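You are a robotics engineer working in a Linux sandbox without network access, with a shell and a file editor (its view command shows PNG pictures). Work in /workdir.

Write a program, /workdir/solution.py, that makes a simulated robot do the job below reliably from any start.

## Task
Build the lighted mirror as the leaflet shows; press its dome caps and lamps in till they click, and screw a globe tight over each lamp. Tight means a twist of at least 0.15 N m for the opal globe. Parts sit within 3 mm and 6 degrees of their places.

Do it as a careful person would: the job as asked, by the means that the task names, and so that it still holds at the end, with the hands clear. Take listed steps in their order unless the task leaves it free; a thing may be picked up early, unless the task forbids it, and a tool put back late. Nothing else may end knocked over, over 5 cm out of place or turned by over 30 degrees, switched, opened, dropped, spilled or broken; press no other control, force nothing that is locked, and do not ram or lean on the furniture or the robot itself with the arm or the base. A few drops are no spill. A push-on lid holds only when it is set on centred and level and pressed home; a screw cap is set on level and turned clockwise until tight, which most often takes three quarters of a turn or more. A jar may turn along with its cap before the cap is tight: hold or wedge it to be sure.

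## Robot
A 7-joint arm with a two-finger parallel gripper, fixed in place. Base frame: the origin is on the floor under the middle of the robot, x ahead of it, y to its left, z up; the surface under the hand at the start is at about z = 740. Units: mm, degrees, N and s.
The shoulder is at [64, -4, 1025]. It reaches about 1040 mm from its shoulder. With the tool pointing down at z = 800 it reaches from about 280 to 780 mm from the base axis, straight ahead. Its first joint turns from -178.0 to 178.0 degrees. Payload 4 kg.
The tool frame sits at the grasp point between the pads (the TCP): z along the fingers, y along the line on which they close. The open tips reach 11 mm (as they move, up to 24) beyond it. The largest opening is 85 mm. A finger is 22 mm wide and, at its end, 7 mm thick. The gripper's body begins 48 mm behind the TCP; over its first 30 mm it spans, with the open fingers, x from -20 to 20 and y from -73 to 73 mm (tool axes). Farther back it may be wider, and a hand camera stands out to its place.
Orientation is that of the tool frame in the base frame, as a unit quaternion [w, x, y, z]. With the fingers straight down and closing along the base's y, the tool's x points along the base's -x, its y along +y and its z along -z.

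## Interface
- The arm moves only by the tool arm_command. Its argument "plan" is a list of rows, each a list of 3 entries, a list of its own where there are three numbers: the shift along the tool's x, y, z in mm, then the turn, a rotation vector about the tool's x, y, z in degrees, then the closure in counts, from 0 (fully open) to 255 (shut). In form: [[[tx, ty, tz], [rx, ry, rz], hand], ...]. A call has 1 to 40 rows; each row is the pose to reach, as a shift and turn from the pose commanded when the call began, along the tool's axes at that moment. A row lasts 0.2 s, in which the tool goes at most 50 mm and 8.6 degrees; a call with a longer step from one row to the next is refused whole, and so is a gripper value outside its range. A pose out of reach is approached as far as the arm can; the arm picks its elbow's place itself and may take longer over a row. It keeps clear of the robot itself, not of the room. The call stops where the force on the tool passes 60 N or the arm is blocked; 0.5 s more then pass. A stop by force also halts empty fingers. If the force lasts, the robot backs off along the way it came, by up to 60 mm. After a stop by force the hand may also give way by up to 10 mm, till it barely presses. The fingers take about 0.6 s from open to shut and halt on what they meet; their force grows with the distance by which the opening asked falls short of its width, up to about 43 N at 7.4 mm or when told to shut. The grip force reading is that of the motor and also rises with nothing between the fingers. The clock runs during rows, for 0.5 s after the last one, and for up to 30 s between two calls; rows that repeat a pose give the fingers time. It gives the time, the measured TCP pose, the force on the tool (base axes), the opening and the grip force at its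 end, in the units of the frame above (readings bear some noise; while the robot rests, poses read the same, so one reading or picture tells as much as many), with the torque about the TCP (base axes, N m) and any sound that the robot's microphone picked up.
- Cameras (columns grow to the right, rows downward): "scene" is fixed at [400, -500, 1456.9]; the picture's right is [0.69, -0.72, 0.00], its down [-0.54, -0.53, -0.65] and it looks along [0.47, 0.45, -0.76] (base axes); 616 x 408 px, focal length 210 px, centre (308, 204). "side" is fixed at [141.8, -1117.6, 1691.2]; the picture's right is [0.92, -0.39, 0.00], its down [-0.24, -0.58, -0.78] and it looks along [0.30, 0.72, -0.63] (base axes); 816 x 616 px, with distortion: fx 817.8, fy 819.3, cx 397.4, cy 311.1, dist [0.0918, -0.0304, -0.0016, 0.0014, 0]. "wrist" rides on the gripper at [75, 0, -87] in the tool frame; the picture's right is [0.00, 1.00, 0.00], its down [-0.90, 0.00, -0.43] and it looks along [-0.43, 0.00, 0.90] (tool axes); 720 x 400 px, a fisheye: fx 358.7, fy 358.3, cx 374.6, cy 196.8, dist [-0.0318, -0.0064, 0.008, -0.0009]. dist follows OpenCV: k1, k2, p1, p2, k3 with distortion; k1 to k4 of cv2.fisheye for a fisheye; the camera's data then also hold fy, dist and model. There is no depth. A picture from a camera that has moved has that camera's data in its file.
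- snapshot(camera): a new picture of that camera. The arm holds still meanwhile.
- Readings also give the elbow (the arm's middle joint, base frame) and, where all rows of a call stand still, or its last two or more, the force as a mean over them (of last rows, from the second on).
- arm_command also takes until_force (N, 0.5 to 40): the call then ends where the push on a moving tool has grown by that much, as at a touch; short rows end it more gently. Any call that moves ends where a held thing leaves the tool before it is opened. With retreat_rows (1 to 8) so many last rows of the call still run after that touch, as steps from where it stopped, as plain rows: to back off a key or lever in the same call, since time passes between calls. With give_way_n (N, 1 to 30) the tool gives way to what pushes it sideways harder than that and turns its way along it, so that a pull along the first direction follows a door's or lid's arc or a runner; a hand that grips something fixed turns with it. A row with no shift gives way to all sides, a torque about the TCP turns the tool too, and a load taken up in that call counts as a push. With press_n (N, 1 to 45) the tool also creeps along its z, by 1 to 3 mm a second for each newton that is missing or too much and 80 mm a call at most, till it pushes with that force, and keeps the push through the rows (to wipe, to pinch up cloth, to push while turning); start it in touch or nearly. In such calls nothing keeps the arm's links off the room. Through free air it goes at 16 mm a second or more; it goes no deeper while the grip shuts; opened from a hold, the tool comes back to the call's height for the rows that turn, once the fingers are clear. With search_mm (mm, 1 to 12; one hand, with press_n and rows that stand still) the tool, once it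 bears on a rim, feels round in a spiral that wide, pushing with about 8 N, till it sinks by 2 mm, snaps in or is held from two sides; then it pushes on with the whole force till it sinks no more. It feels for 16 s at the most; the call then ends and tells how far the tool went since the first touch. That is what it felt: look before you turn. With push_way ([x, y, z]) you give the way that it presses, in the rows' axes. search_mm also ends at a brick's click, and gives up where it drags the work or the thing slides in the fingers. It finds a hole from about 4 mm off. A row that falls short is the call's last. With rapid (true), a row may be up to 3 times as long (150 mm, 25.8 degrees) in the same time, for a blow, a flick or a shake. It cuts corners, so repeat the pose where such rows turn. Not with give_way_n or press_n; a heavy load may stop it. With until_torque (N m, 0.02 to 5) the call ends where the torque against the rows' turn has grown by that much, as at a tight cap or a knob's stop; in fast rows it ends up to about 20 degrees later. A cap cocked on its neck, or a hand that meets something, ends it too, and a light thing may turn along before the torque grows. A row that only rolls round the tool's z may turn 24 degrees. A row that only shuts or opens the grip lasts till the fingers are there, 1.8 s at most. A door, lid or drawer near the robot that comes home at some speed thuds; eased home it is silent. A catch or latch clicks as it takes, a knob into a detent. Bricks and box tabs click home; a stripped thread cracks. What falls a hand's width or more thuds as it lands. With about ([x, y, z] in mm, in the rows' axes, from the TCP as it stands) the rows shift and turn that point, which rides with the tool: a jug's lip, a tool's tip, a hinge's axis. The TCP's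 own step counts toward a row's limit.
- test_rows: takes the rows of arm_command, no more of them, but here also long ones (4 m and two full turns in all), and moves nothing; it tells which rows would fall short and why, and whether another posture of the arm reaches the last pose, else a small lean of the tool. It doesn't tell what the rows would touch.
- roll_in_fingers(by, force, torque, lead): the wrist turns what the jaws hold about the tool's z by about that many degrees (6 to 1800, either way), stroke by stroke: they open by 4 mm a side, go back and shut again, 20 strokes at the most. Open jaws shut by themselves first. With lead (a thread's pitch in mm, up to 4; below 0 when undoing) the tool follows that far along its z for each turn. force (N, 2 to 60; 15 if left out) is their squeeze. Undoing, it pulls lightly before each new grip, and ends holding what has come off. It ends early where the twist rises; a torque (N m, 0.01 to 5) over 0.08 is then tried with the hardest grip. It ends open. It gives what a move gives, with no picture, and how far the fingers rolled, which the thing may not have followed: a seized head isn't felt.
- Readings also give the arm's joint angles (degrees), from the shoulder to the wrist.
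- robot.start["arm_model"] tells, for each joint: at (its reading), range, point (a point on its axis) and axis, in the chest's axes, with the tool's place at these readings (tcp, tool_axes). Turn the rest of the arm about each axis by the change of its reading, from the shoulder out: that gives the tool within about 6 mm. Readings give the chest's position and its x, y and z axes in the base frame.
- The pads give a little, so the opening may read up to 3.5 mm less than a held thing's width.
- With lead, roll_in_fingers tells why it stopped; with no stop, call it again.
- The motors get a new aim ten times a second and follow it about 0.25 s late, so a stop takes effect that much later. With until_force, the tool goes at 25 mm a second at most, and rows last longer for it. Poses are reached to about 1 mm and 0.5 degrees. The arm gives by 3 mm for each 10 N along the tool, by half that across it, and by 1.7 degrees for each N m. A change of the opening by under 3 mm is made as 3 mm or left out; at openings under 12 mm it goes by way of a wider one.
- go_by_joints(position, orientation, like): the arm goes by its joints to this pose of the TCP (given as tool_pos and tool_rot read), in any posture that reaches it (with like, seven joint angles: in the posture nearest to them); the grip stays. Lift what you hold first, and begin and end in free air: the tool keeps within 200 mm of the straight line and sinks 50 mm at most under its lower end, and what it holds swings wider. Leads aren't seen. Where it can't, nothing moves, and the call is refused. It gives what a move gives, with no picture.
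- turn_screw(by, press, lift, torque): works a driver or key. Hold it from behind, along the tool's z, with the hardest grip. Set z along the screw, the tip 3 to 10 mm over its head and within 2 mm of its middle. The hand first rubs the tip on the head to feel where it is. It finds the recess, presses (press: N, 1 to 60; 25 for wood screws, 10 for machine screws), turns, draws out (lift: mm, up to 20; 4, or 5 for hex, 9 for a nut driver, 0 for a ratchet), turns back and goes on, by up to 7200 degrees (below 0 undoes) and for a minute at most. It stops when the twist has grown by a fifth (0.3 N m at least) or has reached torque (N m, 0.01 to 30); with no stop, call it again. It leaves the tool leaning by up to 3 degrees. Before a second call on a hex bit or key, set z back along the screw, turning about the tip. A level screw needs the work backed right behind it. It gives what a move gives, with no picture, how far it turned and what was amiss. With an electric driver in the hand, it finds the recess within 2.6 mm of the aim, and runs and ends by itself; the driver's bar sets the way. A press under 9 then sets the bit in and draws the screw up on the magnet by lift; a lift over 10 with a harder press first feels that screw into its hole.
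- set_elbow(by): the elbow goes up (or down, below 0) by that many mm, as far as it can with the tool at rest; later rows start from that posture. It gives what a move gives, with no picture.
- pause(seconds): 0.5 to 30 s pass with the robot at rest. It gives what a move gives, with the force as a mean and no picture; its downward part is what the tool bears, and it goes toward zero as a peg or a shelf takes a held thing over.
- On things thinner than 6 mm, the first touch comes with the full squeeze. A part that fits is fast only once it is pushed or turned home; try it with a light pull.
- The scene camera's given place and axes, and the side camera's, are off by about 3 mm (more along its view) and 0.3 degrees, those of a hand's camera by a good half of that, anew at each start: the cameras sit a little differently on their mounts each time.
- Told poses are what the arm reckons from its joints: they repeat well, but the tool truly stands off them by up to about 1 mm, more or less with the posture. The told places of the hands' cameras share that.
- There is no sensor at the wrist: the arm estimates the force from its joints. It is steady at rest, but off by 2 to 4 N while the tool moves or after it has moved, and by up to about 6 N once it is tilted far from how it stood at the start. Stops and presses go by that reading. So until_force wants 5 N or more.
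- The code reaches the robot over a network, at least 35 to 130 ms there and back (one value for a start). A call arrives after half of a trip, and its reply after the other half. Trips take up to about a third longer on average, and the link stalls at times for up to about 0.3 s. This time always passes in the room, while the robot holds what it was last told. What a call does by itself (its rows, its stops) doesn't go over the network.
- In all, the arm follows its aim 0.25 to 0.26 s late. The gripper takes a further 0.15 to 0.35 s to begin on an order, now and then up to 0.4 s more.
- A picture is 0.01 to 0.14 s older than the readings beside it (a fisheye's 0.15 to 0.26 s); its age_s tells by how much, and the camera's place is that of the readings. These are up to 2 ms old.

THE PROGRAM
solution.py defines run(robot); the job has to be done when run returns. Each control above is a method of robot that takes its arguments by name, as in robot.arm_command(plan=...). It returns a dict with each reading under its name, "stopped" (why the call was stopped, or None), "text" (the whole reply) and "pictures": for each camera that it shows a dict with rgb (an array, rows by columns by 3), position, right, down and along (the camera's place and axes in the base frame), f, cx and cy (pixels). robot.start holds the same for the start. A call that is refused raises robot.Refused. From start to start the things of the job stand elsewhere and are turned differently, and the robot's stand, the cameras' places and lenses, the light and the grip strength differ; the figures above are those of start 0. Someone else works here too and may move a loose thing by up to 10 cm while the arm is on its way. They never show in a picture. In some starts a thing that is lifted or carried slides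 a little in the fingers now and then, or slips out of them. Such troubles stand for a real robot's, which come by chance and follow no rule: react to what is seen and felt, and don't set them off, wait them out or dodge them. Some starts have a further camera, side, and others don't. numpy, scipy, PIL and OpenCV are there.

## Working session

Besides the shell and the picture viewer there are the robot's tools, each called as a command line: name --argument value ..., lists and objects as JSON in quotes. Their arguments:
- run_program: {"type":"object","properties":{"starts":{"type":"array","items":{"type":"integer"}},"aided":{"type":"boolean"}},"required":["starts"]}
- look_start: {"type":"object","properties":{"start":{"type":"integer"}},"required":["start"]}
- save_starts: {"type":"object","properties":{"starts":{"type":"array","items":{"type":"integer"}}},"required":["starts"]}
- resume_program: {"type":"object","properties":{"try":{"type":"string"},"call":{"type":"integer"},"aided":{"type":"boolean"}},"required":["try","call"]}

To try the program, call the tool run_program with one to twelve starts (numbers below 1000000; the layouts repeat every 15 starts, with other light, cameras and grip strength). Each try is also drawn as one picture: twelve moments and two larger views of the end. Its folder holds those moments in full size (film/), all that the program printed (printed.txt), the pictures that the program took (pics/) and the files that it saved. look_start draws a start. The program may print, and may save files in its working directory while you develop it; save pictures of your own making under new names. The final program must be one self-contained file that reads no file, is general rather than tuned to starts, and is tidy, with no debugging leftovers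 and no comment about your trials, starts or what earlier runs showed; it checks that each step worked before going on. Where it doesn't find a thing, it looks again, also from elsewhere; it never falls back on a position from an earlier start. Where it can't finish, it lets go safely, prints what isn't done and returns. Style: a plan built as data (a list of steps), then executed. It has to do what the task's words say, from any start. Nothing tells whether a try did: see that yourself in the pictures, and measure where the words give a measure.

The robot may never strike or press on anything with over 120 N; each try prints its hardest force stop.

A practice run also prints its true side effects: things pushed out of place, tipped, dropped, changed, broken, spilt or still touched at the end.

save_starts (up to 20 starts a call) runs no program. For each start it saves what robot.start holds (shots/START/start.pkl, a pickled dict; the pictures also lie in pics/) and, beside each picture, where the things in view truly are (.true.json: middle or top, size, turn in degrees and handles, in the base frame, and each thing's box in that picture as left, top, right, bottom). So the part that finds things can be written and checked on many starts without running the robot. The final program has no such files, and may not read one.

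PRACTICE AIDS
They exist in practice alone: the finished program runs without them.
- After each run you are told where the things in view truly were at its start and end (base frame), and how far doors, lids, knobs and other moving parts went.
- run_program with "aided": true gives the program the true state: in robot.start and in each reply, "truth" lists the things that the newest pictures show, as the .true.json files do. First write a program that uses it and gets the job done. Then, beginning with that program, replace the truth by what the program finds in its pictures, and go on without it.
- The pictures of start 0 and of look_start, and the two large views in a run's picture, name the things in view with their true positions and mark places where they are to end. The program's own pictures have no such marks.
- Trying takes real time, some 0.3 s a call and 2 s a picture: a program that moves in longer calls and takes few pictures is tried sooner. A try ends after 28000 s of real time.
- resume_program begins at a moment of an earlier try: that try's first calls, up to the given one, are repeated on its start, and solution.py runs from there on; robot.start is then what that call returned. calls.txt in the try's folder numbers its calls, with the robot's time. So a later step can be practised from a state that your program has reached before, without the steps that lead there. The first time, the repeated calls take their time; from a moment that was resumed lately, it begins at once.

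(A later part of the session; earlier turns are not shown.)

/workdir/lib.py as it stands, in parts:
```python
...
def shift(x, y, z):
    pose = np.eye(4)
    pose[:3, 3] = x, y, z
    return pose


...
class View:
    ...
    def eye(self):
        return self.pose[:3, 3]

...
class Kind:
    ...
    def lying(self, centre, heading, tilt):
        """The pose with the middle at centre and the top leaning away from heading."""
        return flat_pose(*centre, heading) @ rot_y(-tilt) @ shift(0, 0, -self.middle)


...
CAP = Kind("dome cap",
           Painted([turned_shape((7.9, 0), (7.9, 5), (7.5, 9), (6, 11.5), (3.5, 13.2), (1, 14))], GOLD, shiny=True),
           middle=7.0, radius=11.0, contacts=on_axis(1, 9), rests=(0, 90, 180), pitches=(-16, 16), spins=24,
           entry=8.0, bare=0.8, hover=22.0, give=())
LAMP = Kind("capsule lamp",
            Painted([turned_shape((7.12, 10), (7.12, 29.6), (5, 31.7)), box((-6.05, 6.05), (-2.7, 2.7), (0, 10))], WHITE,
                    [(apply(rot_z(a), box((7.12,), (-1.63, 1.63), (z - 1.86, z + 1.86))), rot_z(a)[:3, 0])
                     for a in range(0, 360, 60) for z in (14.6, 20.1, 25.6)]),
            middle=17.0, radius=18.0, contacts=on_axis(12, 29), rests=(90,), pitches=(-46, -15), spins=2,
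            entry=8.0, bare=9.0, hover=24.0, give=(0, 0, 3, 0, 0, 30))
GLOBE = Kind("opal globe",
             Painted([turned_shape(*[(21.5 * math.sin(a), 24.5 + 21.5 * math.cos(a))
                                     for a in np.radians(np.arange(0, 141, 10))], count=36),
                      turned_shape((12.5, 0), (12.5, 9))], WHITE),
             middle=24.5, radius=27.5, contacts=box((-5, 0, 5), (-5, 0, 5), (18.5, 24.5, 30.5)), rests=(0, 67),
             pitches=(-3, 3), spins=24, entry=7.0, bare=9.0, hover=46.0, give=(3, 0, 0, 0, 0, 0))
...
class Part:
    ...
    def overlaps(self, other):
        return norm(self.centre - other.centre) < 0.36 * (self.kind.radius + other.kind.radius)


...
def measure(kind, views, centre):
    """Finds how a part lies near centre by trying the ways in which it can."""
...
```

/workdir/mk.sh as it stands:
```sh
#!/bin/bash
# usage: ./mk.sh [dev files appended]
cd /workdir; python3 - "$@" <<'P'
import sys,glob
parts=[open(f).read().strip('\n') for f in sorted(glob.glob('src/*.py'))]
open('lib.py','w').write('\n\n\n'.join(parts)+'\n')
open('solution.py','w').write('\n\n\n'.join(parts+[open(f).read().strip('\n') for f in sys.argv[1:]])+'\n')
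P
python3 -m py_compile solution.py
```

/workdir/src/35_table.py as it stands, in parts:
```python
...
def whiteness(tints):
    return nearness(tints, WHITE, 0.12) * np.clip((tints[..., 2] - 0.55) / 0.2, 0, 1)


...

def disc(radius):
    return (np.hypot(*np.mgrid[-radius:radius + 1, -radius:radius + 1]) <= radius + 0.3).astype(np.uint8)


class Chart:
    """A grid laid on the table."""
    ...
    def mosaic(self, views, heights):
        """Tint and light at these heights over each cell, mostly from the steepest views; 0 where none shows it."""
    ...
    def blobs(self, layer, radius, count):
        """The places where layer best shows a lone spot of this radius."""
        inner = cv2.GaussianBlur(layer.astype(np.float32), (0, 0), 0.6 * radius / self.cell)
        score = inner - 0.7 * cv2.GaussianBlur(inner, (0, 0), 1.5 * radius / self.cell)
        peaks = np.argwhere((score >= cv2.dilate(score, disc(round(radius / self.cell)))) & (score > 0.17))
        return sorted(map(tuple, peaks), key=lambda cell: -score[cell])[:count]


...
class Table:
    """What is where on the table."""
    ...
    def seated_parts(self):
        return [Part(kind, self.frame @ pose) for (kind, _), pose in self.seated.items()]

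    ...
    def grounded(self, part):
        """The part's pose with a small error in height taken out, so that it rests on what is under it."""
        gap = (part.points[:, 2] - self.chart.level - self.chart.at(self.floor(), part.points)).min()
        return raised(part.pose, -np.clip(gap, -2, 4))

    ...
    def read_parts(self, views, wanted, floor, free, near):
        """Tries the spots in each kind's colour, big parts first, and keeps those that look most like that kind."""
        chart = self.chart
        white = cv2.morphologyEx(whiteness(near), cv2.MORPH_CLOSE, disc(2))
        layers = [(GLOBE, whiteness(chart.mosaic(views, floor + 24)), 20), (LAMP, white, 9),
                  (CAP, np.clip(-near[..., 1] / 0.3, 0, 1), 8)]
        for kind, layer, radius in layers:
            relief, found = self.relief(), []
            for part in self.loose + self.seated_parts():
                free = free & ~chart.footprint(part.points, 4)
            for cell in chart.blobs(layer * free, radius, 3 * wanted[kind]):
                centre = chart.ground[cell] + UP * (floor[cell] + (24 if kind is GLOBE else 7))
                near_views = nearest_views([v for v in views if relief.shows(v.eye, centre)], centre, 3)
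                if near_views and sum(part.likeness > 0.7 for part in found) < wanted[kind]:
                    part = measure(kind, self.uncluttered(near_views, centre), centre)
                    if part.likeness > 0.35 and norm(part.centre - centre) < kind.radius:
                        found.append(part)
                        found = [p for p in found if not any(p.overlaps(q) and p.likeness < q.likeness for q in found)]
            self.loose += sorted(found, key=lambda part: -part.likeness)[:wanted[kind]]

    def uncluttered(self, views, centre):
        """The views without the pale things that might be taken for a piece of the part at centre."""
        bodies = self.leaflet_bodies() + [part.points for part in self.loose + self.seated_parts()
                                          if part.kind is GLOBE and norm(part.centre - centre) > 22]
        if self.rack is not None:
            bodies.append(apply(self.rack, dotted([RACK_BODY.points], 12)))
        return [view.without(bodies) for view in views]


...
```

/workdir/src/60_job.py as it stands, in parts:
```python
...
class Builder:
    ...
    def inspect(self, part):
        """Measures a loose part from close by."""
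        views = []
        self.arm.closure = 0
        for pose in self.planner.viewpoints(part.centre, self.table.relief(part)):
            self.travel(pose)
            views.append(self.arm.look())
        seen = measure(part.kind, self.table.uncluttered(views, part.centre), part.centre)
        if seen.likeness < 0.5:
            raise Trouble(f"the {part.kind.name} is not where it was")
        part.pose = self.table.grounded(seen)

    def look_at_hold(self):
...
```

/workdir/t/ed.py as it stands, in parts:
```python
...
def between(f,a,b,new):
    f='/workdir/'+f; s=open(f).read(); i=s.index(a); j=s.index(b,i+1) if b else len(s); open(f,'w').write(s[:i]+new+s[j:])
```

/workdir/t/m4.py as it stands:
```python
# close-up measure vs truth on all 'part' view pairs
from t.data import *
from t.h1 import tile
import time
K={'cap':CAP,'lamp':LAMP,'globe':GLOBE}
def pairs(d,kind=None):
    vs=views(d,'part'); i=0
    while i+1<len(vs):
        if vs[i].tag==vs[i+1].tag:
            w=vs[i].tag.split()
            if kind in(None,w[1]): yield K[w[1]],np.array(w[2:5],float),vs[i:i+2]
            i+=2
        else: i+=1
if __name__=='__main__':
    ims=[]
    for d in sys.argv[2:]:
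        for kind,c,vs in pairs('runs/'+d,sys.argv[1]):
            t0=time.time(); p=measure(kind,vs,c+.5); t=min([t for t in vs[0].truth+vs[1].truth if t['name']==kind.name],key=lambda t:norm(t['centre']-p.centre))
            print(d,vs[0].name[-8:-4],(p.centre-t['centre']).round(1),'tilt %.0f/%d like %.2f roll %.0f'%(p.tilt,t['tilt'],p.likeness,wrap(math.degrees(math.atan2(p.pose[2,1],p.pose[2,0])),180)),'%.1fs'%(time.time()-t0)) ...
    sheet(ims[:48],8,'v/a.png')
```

View /workdir/v/a.png

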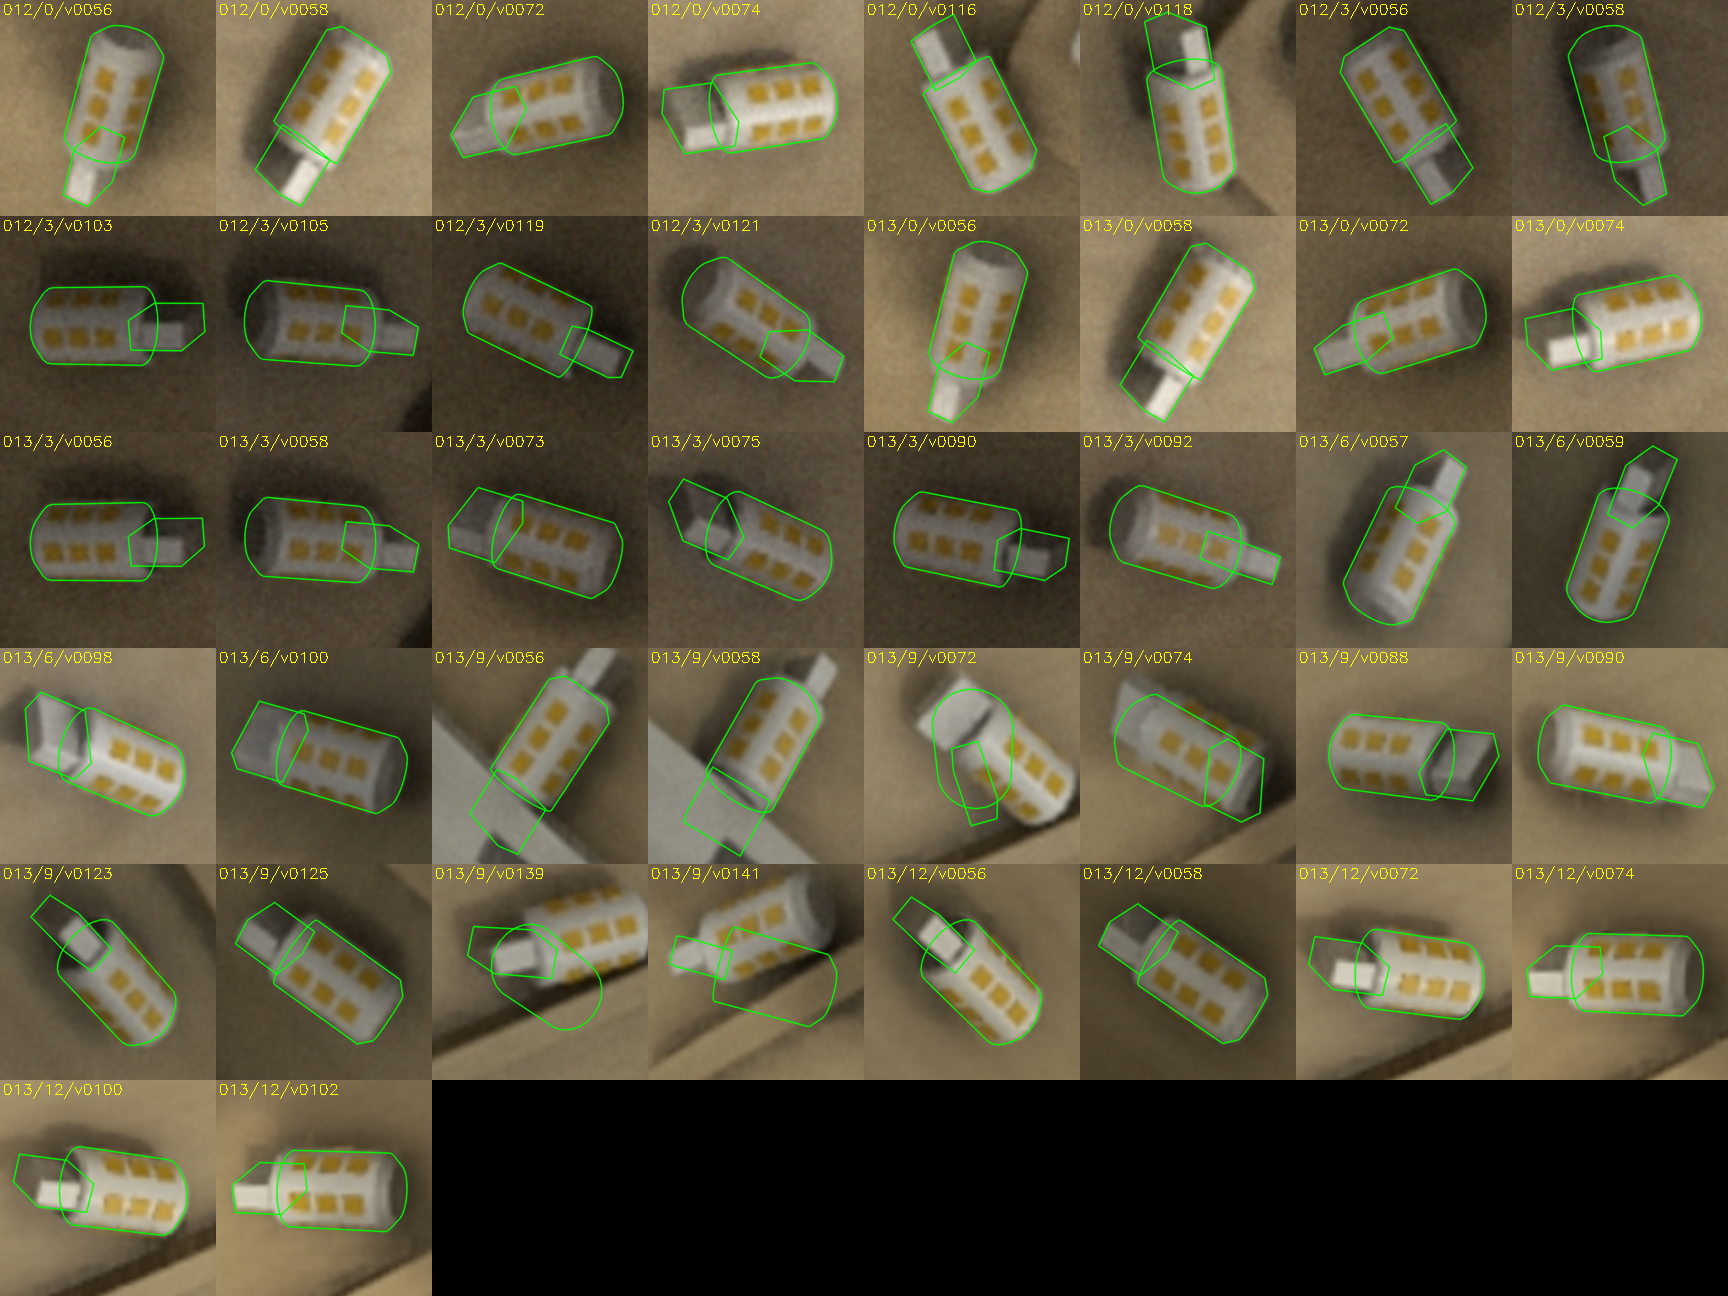

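```bash
cd /workdir && python3 - <<'P'
from t.ed import *
f='src/35_table.py'
sub(f,'''def disc(radius):''','''def spots_of(kind, chart, tints, region, count):
    """The cells of a chart at which its tints best show a lone spot of this kind's colour and size."""
    if kind is CAP:
        return chart.blobs(np.clip(-tints[..., 1] / 0.3, 0, 1) * region, 8, count)
    if kind is LAMP:
        return chart.blobs(cv2.morphologyEx(whiteness(tints), cv2.MORPH_CLOSE, disc(2)) * region, 9, count)
    return chart.blobs(whiteness(tints) * region, 20, count)


def disc(radius):''')
between(f,"        white = cv2.morphologyEx(whiteness(near)","            relief, found","""        for kind, tints in ((GLOBE, chart.mosaic(views, floor + 24)), (LAMP, near), (CAP, near)):
""")
sub(f,"chart.blobs(layer * free, radius, 3 * wanted[kind])","spots_of(kind, chart, tints, free, 3 * wanted[kind])")
sub(f,'''    def uncluttered(self''','''    def measure_again(self, part, views):
        """The part as close pictures show it; where it fits badly, the spots of its colour near by are tried too."""
        views = self.uncluttered(views, part.centre)
        found = [measure(part.kind, views, part.centre)]
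        if found[0].likeness < 0.8:
            chart = Chart(shift(*part.centre), (-50, 50), (-50, 50), 2.0)
            cells = spots_of(part.kind, chart, chart.mosaic(views, 0), 1, 2)
            found += [measure(part.kind, views, chart.ground[cell]) for cell in cells]
        others = [other for other in self.loose + self.seated_parts() if other is not part]
        return max(found, key=lambda seen: seen.likeness - any(seen.overlaps(other) for other in others))

    def uncluttered(self''')
sub('src/60_job.py',"seen = measure(part.kind, self.table.uncluttered(views, part.centre), part.centre)","seen = self.table.measure_again(part, views)")
sub('src/60_job.py',"        part.pose = self.table.grounded(seen)\n","        part.pose, part.likeness = self.table.grounded(seen), seen.likeness\n")
sub('t/m4.py',"p=measure(kind,vs,c+.5)","p=Table(np.eye(4)).measure_again(Part(kind,kind.lying(c+.5,0,0)),vs)")
P
./mk.sh t/dev.py t/devjob.py; python3 -m t.m4 lamp 013_start9; python3 -m t.m4 cap 013_start{0,3,6,9,12}; cat t/m3.py | head -20; python3 -m cProfile -s cumtime -m t.g1 013_start12 > /tmp/p.txt 2>&1; head -75 /tmp/p.txt | cut -c1-170
```

```text
013_start9 0056 [-7.9  0.1  1.1] tilt 90/90 like 0.65 roll -70 2.7s
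013_start9 0072 [-0.6  0.1  1.1] tilt 92/90 like 0.92 roll 76 1.8s
013_start9 0088 [1.1 1.2 1.2] tilt 91/90 like 0.90 roll 53 0.9s
013_start9 0123 [-0.3 -0.9  1.2] tilt 91/90 like 0.90 roll 2 0.9s
013_start9 0139 [-0.2 -1.2  1.3] tilt 91/90 like 0.86 roll 19 1.8s
013_start0 0038 [-0.2  0.5  0.5] tilt 0/0 like 0.96 roll 0 0.3s
013_start3 0038 [0.2 1.  0.9] tilt 0/0 like 0.89 roll 0 0.3s
013_start6 0039 [-1.2 -0.5  1.4] tilt 0/0 like 0.96 roll 0 0.3s
013_start9 0038 [-0.6  0.2  0.7] tilt 0/0 like 0.91 roll 0 0.3s
013_start12 0038 [ 0.4 -0.8  0.8] tilt 0/0 like 0.96 roll 0 0.3s
from t.data import *
import time
def chart_image(T,views):
    ch=T.chart; P=ch.ground+UP*(T.floor()+5)[...,None]; acc=0;W=1e-9
    for v in views:
        px=v.project(P); d=v.eye-P; w=np.maximum(d[...,2]/np.linalg.norm(d,axis=2),0)**20*sample(v.clear,px)
        acc=acc+sample(v.rgb,px)*w[...,None]; W=W+w
    im=np.clip(acc/W[...,None]*1.3,0,255).astype(np.uint8); h=T.relief().heights-ch.level
    im=cv2.resize(im,None,fx=2,fy=2,interpolation=cv2.INTER_CUBIC); H=cv2.resize(h,None,fx=2,fy=2,interpolation=cv2.INTER_NEAREST)
    e=(cv2.dilate(H,np.ones((2,2)))-cv2.erode(H,np.ones((2,2))))>5; im[e]=(255,0,0)
    im=np.ascontiguousarray(im[::-1,::-1])
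    for p in T.loose:
        c=ch.cells(p.centre)*2; cv2.putText(im,'%s %.2f t%d'%(p.kind.name.split()[1][0],p.likeness,p.tilt),(int(im.shape[1]-c[1])+10,int(im.shape[0]-c[0])),0,.45,(0,255,0))
    return im
def read(d):
    import os
    vs=views(d,'survey')[:9]; t=time.time()
    F=spot_frame(views(d,'first')[:1] or vs[:3],np.array([60,0,1025])); T=Table(F); T.read(vs,{CAP:4,LAMP:6,GLOBE:6}); 
    return T,vs,time.time()-t
if __name__=='__main__':
         4207454 function calls (4187094 primitive calls) in 15.003 seconds

   Ordered by: cumulative time

   ncalls  tottime  percall  cumtime  percall filename:lineno(function)
    537/1    0.005    0.000   15.004   15.004 {built-in method builtins.exec}
        1    0.000    0.000   15.004   15.004 <string>:1(<module>)
        1    0.000    0.000   15.004   15.004 <frozen runpy>:206(run_module)
        1    0.000    0.000   15.003   15.003 <frozen runpy>:65(_run_code)
        1    0.000    0.000   15.003   15.003 g1.py:1(<module>)
        1    0.002    0.002   14.314   14.314 m3.py:15(read)
        1    0.003    0.003   13.624   13.624 lib.py:831(read)
        1    0.002    0.002    8.194    8.194 lib.py:917(read_parts)
       16    0.003    0.000    7.781    0.486 lib.py:621(measure)
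    19428    1.394    0.000    7.137    0.000 lib.py:459(misses)
      130    0.002    0.000    6.384    0.049 lib.py:628(fitted)
      130    0.119    0.001    6.353    0.049 lib.py:479(fit_drawing)
     5730    0.065    0.000    6.163    0.001 lib.py:487(misses)
    19474    0.354    0.000    5.368    0.000 lib.py:436(draw)
        5    0.049    0.010    3.847    0.769 lib.py:715(find_box)
   114974    0.719    0.000    3.840    0.000 lib.py:438(fill)
      434    0.010    0.000    3.787    0.009 lib.py:717(mean)
      434    3.746    0.009    3.746    0.009 {filter2D}
    12220    0.002    0.000    3.134    0.000 {built-in method builtins.min}
        1    0.001    0.001    3.056    3.056 lib.py:886(read_pane_and_rack)
       84    0.000    0.000    3.047    0.036 lib.py:648(<genexpr>)
   128926    2.642    0.000    2.791    0.000 lib.py:249(project)
     1018    0.001    0.000    1.299    0.001 lib.py:475(misfit)
     1252    0.002    0.000    1.298    0.001 {built-in method builtins.sum}
     3919    0.008    0.000    1.296    0.000 lib.py:476(<genexpr>)
     3968    0.003    0.000    1.241    0.000 {built-in method builtins.sorted}
       36    0.000    0.000    1.231    0.034 lib.py:625(best)
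      950    0.000    0.000    1.231    0.001 lib.py:626(<lambda>)
        5    0.194    0.039    1.162    0.232 lib.py:704(mosaic)
       25    0.003    0.000    1.065    0.043 lib.py:370(fit_edges)
       72    0.002    0.000    1.038    0.014 __init__.py:1(<module>)
        1    0.000    0.000    0.914    0.914 lib.py:875(read_frame)
       80    0.001    0.000    0.810    0.010 _util.py:684(inner)
       80    0.004    0.000    0.809    0.010 least_squares.py:266(least_squares)
7988/6243    0.002    0.000    0.727    0.000 {built-in method builtins.max}
       22    0.000    0.000    0.725    0.033 lib.py:899(<genexpr>)
       80    0.001    0.000    0.716    0.009 trf.py:113(trf)
       80    0.015    0.000    0.715    0.009 trf.py:415(trf_no_bounds)
    38918    0.635    0.000    0.635    0.000 {GaussianBlur}
      779    0.010    0.000    0.586    0.001 _numdiff.py:278(approx_derivative)
    19474    0.577    0.000    0.577    0.000 {resize}
     5456    0.006    0.000    0.561    0.000 _differentiable_functions.py:413(__call__)
     5456    0.003    0.000    0.551    0.000 least_squares.py:262(__call__)
     5456    0.039    0.000    0.548    0.000 lib.py:387(costs)
      779    0.001    0.000    0.538    0.001 _differentiable_functions.py:739(jac)
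      779    0.016    0.000    0.536    0.001 _numdiff.py:663(_dense_difference)
      779    0.002    0.000    0.532    0.001 _differentiable_functions.py:702(_update_jac)
      699    0.003    0.000    0.529    0.001 _differentiable_functions.py:438(__call__)
        1    0.000    0.000    0.524    0.524 lib.py:747(spot_frame)
     5481    0.044    0.000    0.511    0.000 lib.py:382(misses)
     4674    0.010    0.000    0.509    0.000 _numdiff.py:871(__call__)
   149669    0.475    0.000    0.497    0.000 lib.py:88(apply)
   1538/6    0.001    0.000    0.424    0.071 <frozen importlib._bootstrap>:480(_call_with_frames_removed)
    652/2    0.002    0.000    0.424    0.212 <frozen importlib._bootstrap>:1349(_find_and_load)
    650/2    0.002    0.000    0.423    0.212 <frozen importlib._bootstrap>:1304(_find_and_load_unlocked)
    623/2    0.001    0.000    0.423    0.212 <frozen importlib._bootstrap>:911(_load_unlocked)
    509/1    0.001    0.000    0.423    0.423 <frozen importlib._bootstrap_external>:1017(exec_module)
        1    0.000    0.000    0.422    0.422 m3.py:1(<module>)
        2    0.000    0.000    0.422    0.211 data.py:1(<module>)
    22387    0.068    0.000    0.343    0.000 lib.py:97(nudge)
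        1    0.000    0.000    0.315    0.315 lib.py:1(<module>)
  526/179    0.001    0.000    0.304    0.002 <frozen importlib._bootstrap>:1398(_handle_fromlist)
    31535    0.301    0.000    0.301    0.000 {method 'reduce' of 'numpy.ufunc' objects}
   115687    0.289    0.000    0.289    0.000 {fillConvexPoly}
     6900    0.050    0.000    0.278    0.000 _linalg.py:2623(norm)
   115957    0.278    0.000    0.278    0.000 {convexHull}
   513/83    0.000    0.000    0.265    0.003 {built-in method builtins.__import__}
    28/25    0.000    0.000    0.249    0.010 __init__.py:71(import_module)
    28/25    0.000    0.000    0.249    0.010 <frozen importlib._bootstrap>:1383(_gcd_import)
      447    0.001    0.000    0.249    0.001 lib.py:379(<genexpr>)
```

```bash
cd /workdir && wc -l src/*.py t/*.py && cat t/g1.py
```

```text
    19 src/00_head.py
    26 src/05_sizes.py
   116 src/10_geometry.py
    49 src/15_hand.py
   102 src/20_camera.py
   173 src/25_fitting.py
   152 src/30_things.py
   329 src/35_table.py
   223 src/50_arm.py
   238 src/55_planner.py
   388 src/60_job.py
    16 t/a.py
     7 t/b.py
    71 t/base.py
    25 t/c1.py
    37 t/c2.py
     9 t/c3.py
    44 t/cam.py
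    32 t/data.py
    30 t/dev.py
    63 t/devjob.py
    18 t/e1.py
    23 t/e2.py
    38 t/e3.py
    10 t/e4.py
    15 t/e5.py
     4 t/ed.py
    18 t/f1.py
    41 t/f2.py
    21 t/f3.py
    33 t/f4.py
    20 t/g1.py
    24 t/h1.py
    15 t/k1.py
     9 t/k2.py
    20 t/m1.py
    10 t/m2.py
    32 t/m3.py
    20 t/m4.py
    16 t/o1.py
    51 t/p1.py
    30 t/p2.py
     9 t/p3.py
    24 t/shapefit.py
     2 t/short.py
    14 t/show.py
     4 t/x1.py
     7 t/z.py
  2677 total
from t.m3 import *
import types
def fake_arm(d):
    st=pickle.load(open('shots/0/start.pkl','rb')); a=Arm(types.SimpleNamespace(start=st)); a.camera=camera_of(d); return a
def describe(g,T):
    if g.tool is None: return 'NONE'
    p=math.degrees(math.asin(g.tool[2,0])); h=wrap(bearing(g.tool[:3,1])+90-bearing(T.frame[:3,0]))
    return 'cost %.2f head %d pitch %d open %.0f w %.1f sq %d alpha %d ready %d part-in-tool %s drop %.1f'%(g.cost,h,p,g.opening,g.hold.width,g.hold.square,g.hold.pitch,g.hold.ready,apply(g.hold.pose,(0,0,g.hold.kind.middle)).round(1),g.hold.drop(g.hold.best_rest(p)[1]))
if __name__=='__main__':
  for d in sys.argv[1:]:
    d='runs/'+d; T,vs,t=read(d); a=fake_arm(d); P=Planner(a,T); T.pane_home=True; T.move_frame(T.frame); I=inverse(T.frame)
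    for p in T.loose: p.pose=T.grounded(p)
    for p in list(T.loose):
        t=time.time(); r=T.relief(p); g=P.grasp(p,r); t1=time.time()-t
        t=time.time(); v=P.viewpoints(p.centre,r); t2=time.time()-t
        print(p.kind.name[-5:],apply(I,p.centre).round(),'t%d'%p.tilt,describe(g,T),'%.1fs %.1fs'%(t1,t2))
        if g.tool is not None:
            if g.hold.ready: s=P.seating(g.hold,r); print('      seat',s.cost,s.place)
            else:
                a.aim=g.tool; t=time.time(); s=P.resting_place(g.hold,True,p.centre); print('      rest %.2f'%s.cost,apply(I,s.tool[:3,3]).round(),describe(P.grasp(Part(p.kind,s.tool@s.hold.pose),r),T),'%.1fs'%(time.time()-t))
```

```bash
cd /workdir && ./mk.sh t/dev.py t/devjob.py && time python3 -m t.g1 013_start12 2>&1 | tail -40
```

```text
Traceback (most recent call last):
  File "/workdir/t/g1.py", line 14, in <module>
    t=time.time(); r=T.relief(p); g=P.grasp(p,r); t1=time.time()-t
                                    ~~~~~~~^^^^^
  File "/workdir/lib.py", line 1321, in grasp
    choice.cost += min(self.seating(choice.hold, relief).cost, STAGING_COST + 1)
                       ~~~~~~~~~~~~^^^^^^^^^^^^^^^^^^^^^
  File "/workdir/lib.py", line 1374, in seating
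    costs = self.effort(poses)
  File "/workdir/lib.py", line 1275, in effort
    strain = self.arm.strain(poses)
  File "/workdir/lib.py", line 1041, in strain
    wrist = self.wrist_of(poses)
  File "/workdir/lib.py", line 1037, in wrist_of
    return pose[..., :3, 3] - WRIST_TO_TCP * pose[..., :3, 2] - self.shoulder
           ~~~~^^^^^^^^^^^^
IndexError: too many indices for array: array is 1-dimensional, but 2 were indexed
real	0m12.589s
user	0m12.892s
sys	0m0.164s
```

```bash
cd /workdir && cat src/00_head.py src/05_sizes.py src/10_geometry.py src/15_hand.py src/20_camera.py
```

```text
"""Builds the lighted mirror: pane, dome caps, capsule lamps, opal globes.

Lengths are in mm, angles in degrees, and a pose is a 4 x 4 matrix in the base frame.
"""
import copy
import itertools
import math
from dataclasses import dataclass
from functools import cached_property, lru_cache

import cv2
import numpy as np
from scipy import ndimage
from scipy.optimize import least_squares
from scipy.spatial.transform import Rotation


class Trouble(Exception):
    """A step did not work."""
# ---------------------------------------------------------------- sizes

UPPER_ARM, FOREARM, WRIST_TO_TCP = 420.8, 314.3, 309.5
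FULL_SPAN = 735.0                       # from the shoulder to the wrist of the stretched arm
PAD_HALF, PAD_LENGTH = 11.0, 37.5
LENS_RADIUS, PALM_ROW = 1.0, 0.47       # where the fisheye's picture ends, in focal lengths from its centre
PITCHES = np.arange(-45, 61, 7.5)       # at which the hand can work close to the table

# The frame's axes: x away from the switch, z up from the table.
TABLE_GUESS = 740.0
FRAME_HALF, FRAME_TOP, PANEL_HALF = (120, 150), 22.0, (90.1, 70.1)
PINS = [(80, 60), (80, -60), (-80, 60), (-80, -60)]
SOCKETS = [(82, -114), (82, 114), (0, -114), (0, 114), (-82, -114), (-82, 114)]
PIN_TOP = SOCKET_TOP = 34.0
SEAT_HEIGHT = 26.0                      # of the foot of a cap, lamp or globe that is home
PANE_HALF, PANE_THICK = (95, 75), 4.0
BOSS_AT, BOSS_RADIUS, BOSS_TOP = -41.0, 24.8, 22.0
BOARD_HALF, BOARD_TOP = (114, 114), 8.0
RIB_AT, RIB_HALF, RIB_TOP = 54.0, (5, 66), 16.0     # the pane lies on two ribs of its board
RACK_HALF, RACK_TOP, RACK_TO_TRAY = (9.2, 102.3), 20.0, 81.0
PEGS = [(x, y) for x in (4, 78) for y in (-74, 0, 74)]
LEAFLET_HALF, LEAFLET_LENGTH, LEAFLET_LEAN = (95, 208), 300.0, 30.0
THREAD_PITCH, THREAD_ANGLE = 2.0, 1090.0

# Tints: how much more red and blue than the wood a thing holds.
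WHITE, PINK, GOLD, YELLOW = (-0.09, 0.22), (0.07, 0.29), (0.15, -0.4), (0.10, -0.47)
# ---------------------------------------------------------------- geometry

UP = np.array([0.0, 0.0, 1.0])


def rot(vector):
    """The pose that turns by a rotation vector."""
    pose = np.eye(4)
    pose[:3, :3] = cv2.Rodrigues(np.radians(np.asarray(vector, float)))[0]
    return pose


def rot_x(angle):
    return rot([angle, 0, 0])


def rot_y(angle):
    return rot([0, angle, 0])


def rot_z(angle):
    return rot([0, 0, angle])


def shift(x, y, z):
    pose = np.eye(4)
    pose[:3, 3] = x, y, z
    return pose


def flat_pose(x, y, z, yaw):
    return shift(x, y, z) @ rot_z(yaw)


def inverse(pose):
    return np.linalg.inv(pose)


def apply(pose, points):
    return np.asarray(points, float) @ pose[:3, :3].T + pose[:3, 3]


def turn_of(pose):
    """The rotation vector of a pose."""
    return Rotation.from_matrix(pose[:3, :3]).as_rotvec(degrees=True)


def nudge(six):
    """The pose made of a shift (three numbers) and a rotation vector (three more)."""
    return shift(*six[:3]) @ rot(six[3:6])


def raised(pose, by):
    return shift(0, 0, by) @ pose


def turned_at(pose, turn, point):
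    """The pose after a turn (base axes) about a point."""
    return shift(*point) @ turn @ shift(*-np.asarray(point)) @ pose


def bearing(vector):
    return math.degrees(math.atan2(vector[1], vector[0]))


def wrap(angle, period=360.0):
    return (angle + period / 2) % period - period / 2


def norm(vector):
    return float(np.linalg.norm(vector))


def angle_between(a, b):
    return math.degrees(math.atan2(norm(np.cross(a, b)), float(np.dot(a, b))))


def swing(a, b):
    """The least turn that takes direction a to direction b."""
    axis = np.cross(a, b)
    if norm(axis) < 1e-9:
        axis = np.array([1.0, 0.0, 0.0])
    return rot(axis / norm(axis) * angle_between(a, b))


def hand_turn(heading, pitch=0.0):
    """Fingers down with the camera toward heading; a positive pitch lifts the camera's side."""
    return rot_z(heading) @ rot_y(-pitch) @ rot_x(180)


def lean_and_heading(pose):
    """Splits a tool pose into its lean from the vertical (a rotation vector) and its heading."""
    lean = swing(-UP, pose[:3, 2])
    return turn_of(lean), bearing((lean.T @ pose)[:3, 0])


def box(xs, ys, zs):
    """The corners of a box given by three ranges."""
    return np.array([(x, y, z) for x in xs for y in ys for z in zs], float)


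def turned_shape(*rings, count=24):
    """Points on a body of revolution about z, given as (radius, z) pairs."""
    angles = np.arange(count) * 2 * np.pi / count
    return np.array([(r * math.cos(a), r * math.sin(a), z) for r, z in rings for a in angles])


def slab(half, *zs):
    return box((-half[0], half[0]), (-half[1], half[1]), zs)


def dotted(pieces, spacing):
    """Points all over convex pieces, no two in one cube of the spacing's size."""
    shares = np.linspace(0, 1, 25)[:, None, None, None]
    points = np.vstack(list(pieces) + [(p[:, None] * shares + p * (1 - shares)).reshape(-1, 3) for p in pieces])
    return points[np.unique(np.round(points / spacing), axis=0, return_index=True)[1]]
# ---------------------------------------------------------------- the hand's shape (tool axes)

def tip_of(width):
    """How far the finger tips reach beyond the TCP."""
    return 24.2 - 57.15 * (1 - math.cos(math.asin((width / 2 - 5.3) / 57.15)))


def both_sides(pieces):
    return [piece * [1, side, 1] for piece in pieces for side in (1, -1)]


def pads(width):
    """The pads as they look, with their bevelled tips."""
    face = (10.93, -PAD_LENGTH), (10.93, -3.5), (8.1, 0)
    return both_sides([np.array([(side * x, width / 2 + y, tip_of(width) + z)
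                                 for x, z in face for side in (1, -1) for y in (0.13, 6.68)])])


def finger_pieces(width):
    """The fingers as convex pieces, each given by its corners."""
    inner, tip = width / 2, tip_of(width)

    def prism(half, *corners):
        return np.array([(x, y, z) for x in (-half, half) for y, z in corners])

    knuckle = 62 + width * 0.08, -64 - width * 0.28
    return pads(width) + both_sides([
        prism(7.5, (inner + 7, tip - 3), (inner + 12, tip - 3), (inner + 14.5, tip - 7), (inner + 30, tip - 43),
              (inner + 7, tip - 43)),
        prism(14, (inner + 2, tip - 35), (inner + 14, tip - 35), (inner + 30, tip - 41), (inner + 33, tip - 47),
              knuckle, (inner + 2, tip - 55)),
        prism(20, (inner + 1, tip - 50), (inner + 15, tip - 50), (knuckle[0] - 8, knuckle[1] - 12), (6, -90))])


BODY = [box((-20, 20), (-43, 43), (-48, -78)),
        turned_shape((42, -78), (42, -150), count=12),
        box((-56, 0), (-25, 25), (-85, -125)),
        box((0, 97), (-22, 22), (-84, -120)),
        box((0, 80), (-47, 47), (-135, -175)),
        turned_shape((47, -150), (47, -360), count=8)]


@lru_cache(maxsize=None)
def hand_points(width):
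    """Points on the finger tips, and on all the rest of the hand."""
    tip = tip_of(width)
    full_pads = both_sides([box((-PAD_HALF, PAD_HALF), (width / 2, width / 2 + 7), (tip, tip - PAD_LENGTH))])
    pieces = finger_pieces(width)
    return dotted(full_pads + pieces[2:4], 3.5), np.vstack([dotted(pieces[4:], 10), dotted(BODY, 20)])
# ---------------------------------------------------------------- the hand's camera

class Camera:
    """What all pictures share: the lens, the camera's place on the hand, and the colour of the wood."""

    def __init__(self, picture, tool):
        u, _, vt = np.linalg.svd(np.column_stack([picture[k] for k in ("right", "down", "along")]))
        told = shift(*picture["position"])
        told[:3, :3] = u @ vt
        self.mount = inverse(tool) @ told
        self.focal = np.array([picture["f"], picture["fy"]])
        self.centre = np.array([picture["cx"], picture["cy"]])
        self.distortion = picture["dist"]
        self.wood = np.ones(2, np.float32)


class View:
    """A fisheye picture with the place of the hand that took it."""

    def __init__(self, camera, rgb, tool, width):
        self.camera, self.rgb, self.tool, self.width = camera, np.ascontiguousarray(rgb), tool, width

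    @property
    def pose(self):
        return self.tool @ self.camera.mount

    @property
    def eye(self):
        return self.pose[:3, 3]

    def project(self, points):
        pose, k = self.pose, self.camera.distortion
        local = (np.asarray(points, float) - pose[:3, 3]) @ pose[:3, :3]
        radius = np.hypot(local[..., 0], local[..., 1]) + 1e-9
        angle = np.arctan2(radius, local[..., 2])
        square = np.minimum(angle, 1.3) ** 2
        bent = angle * (1 + square * (k[0] + square * (k[1] + square * (k[2] + square * k[3]))))
        return local[..., :2] * (bent / radius)[..., None] * self.camera.focal + self.camera.centre

    @cached_property
    def colour(self):
        """Red and blue over green: shade and exposure drop out."""
        smooth = cv2.GaussianBlur(self.rgb.astype(np.float32), (0, 0), 0.6) + 4
        return smooth[..., ::2] / smooth[..., 1:2]

    @cached_property
    def tint(self):
        """How much more red and blue than the wood each pixel holds."""
        return self.colour / self.camera.wood - 1

    @cached_property
    def light(self):
        """How bright each pixel is beside the rest of the picture."""
        green = self.rgb[..., 1].astype(np.float32)
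        return green / np.percentile(green[self.clear > 0], 60)

    @cached_property
    def clear(self):
        """1 where the picture shows the room, 0 on the fingers and outside the lens."""
        height, width = self.rgb.shape[:2]
        rows, columns = np.mgrid[:height, :width]
        (cx, cy), focal = self.camera.centre, self.camera.focal[0]
        mask = ((np.hypot(columns - cx, rows - cy) < LENS_RADIUS * focal) & (rows < cy + PALM_ROW * focal))
        mask = mask.astype(np.uint8)
        for piece in finger_pieces(self.width):
            self.paint(mask, apply(self.tool, piece), 0, margin=2)
        mask[[0, 1, -2, -1]] = mask[:, [0, 1, -2, -1]] = 0
        return mask

    def paint(self, image, points, value, margin=0):
        """Fills the outline of a convex body."""
        hull = np.round(cv2.convexHull(self.project(points).astype(np.float32))).astype(np.int32)
        cv2.fillConvexPoly(image, hull, value)
        if margin:
            cv2.polylines(image, [hull], True, value, 2 * margin)

    def without(self, bodies):
        """This view with the outlines of convex bodies left out."""
        view = copy.copy(self)
        view.tint, view.clear = self.tint, self.clear.copy()
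        for body in bodies:
            self.paint(view.clear, body, 0, margin=2)
        return view

    def at(self, image, points):
        """What an image of this view's size holds where the points appear."""
        return sample(image, self.project(points)[None])[0]


def sample(image, pixels):
    """The image at pixels (rows by columns by 2), 0 outside it."""
    return cv2.remap(image, pixels.astype(np.float32), None, cv2.INTER_LINEAR)


def wood_colour(views):
    """The commonest warm colour of these pictures."""
    colours = np.concatenate([v.colour[(v.clear > 0) & (v.rgb[..., 1] > 50)][::7] for v in views])
    colours = colours[colours[:, 0] - colours[:, 1] > 0.25]
    if len(colours) < 500:
        raise Trouble("no table in sight")
    wood = np.median(colours, 0)
    return np.median(colours[np.abs(colours - wood).max(1) < 0.1], 0)
```

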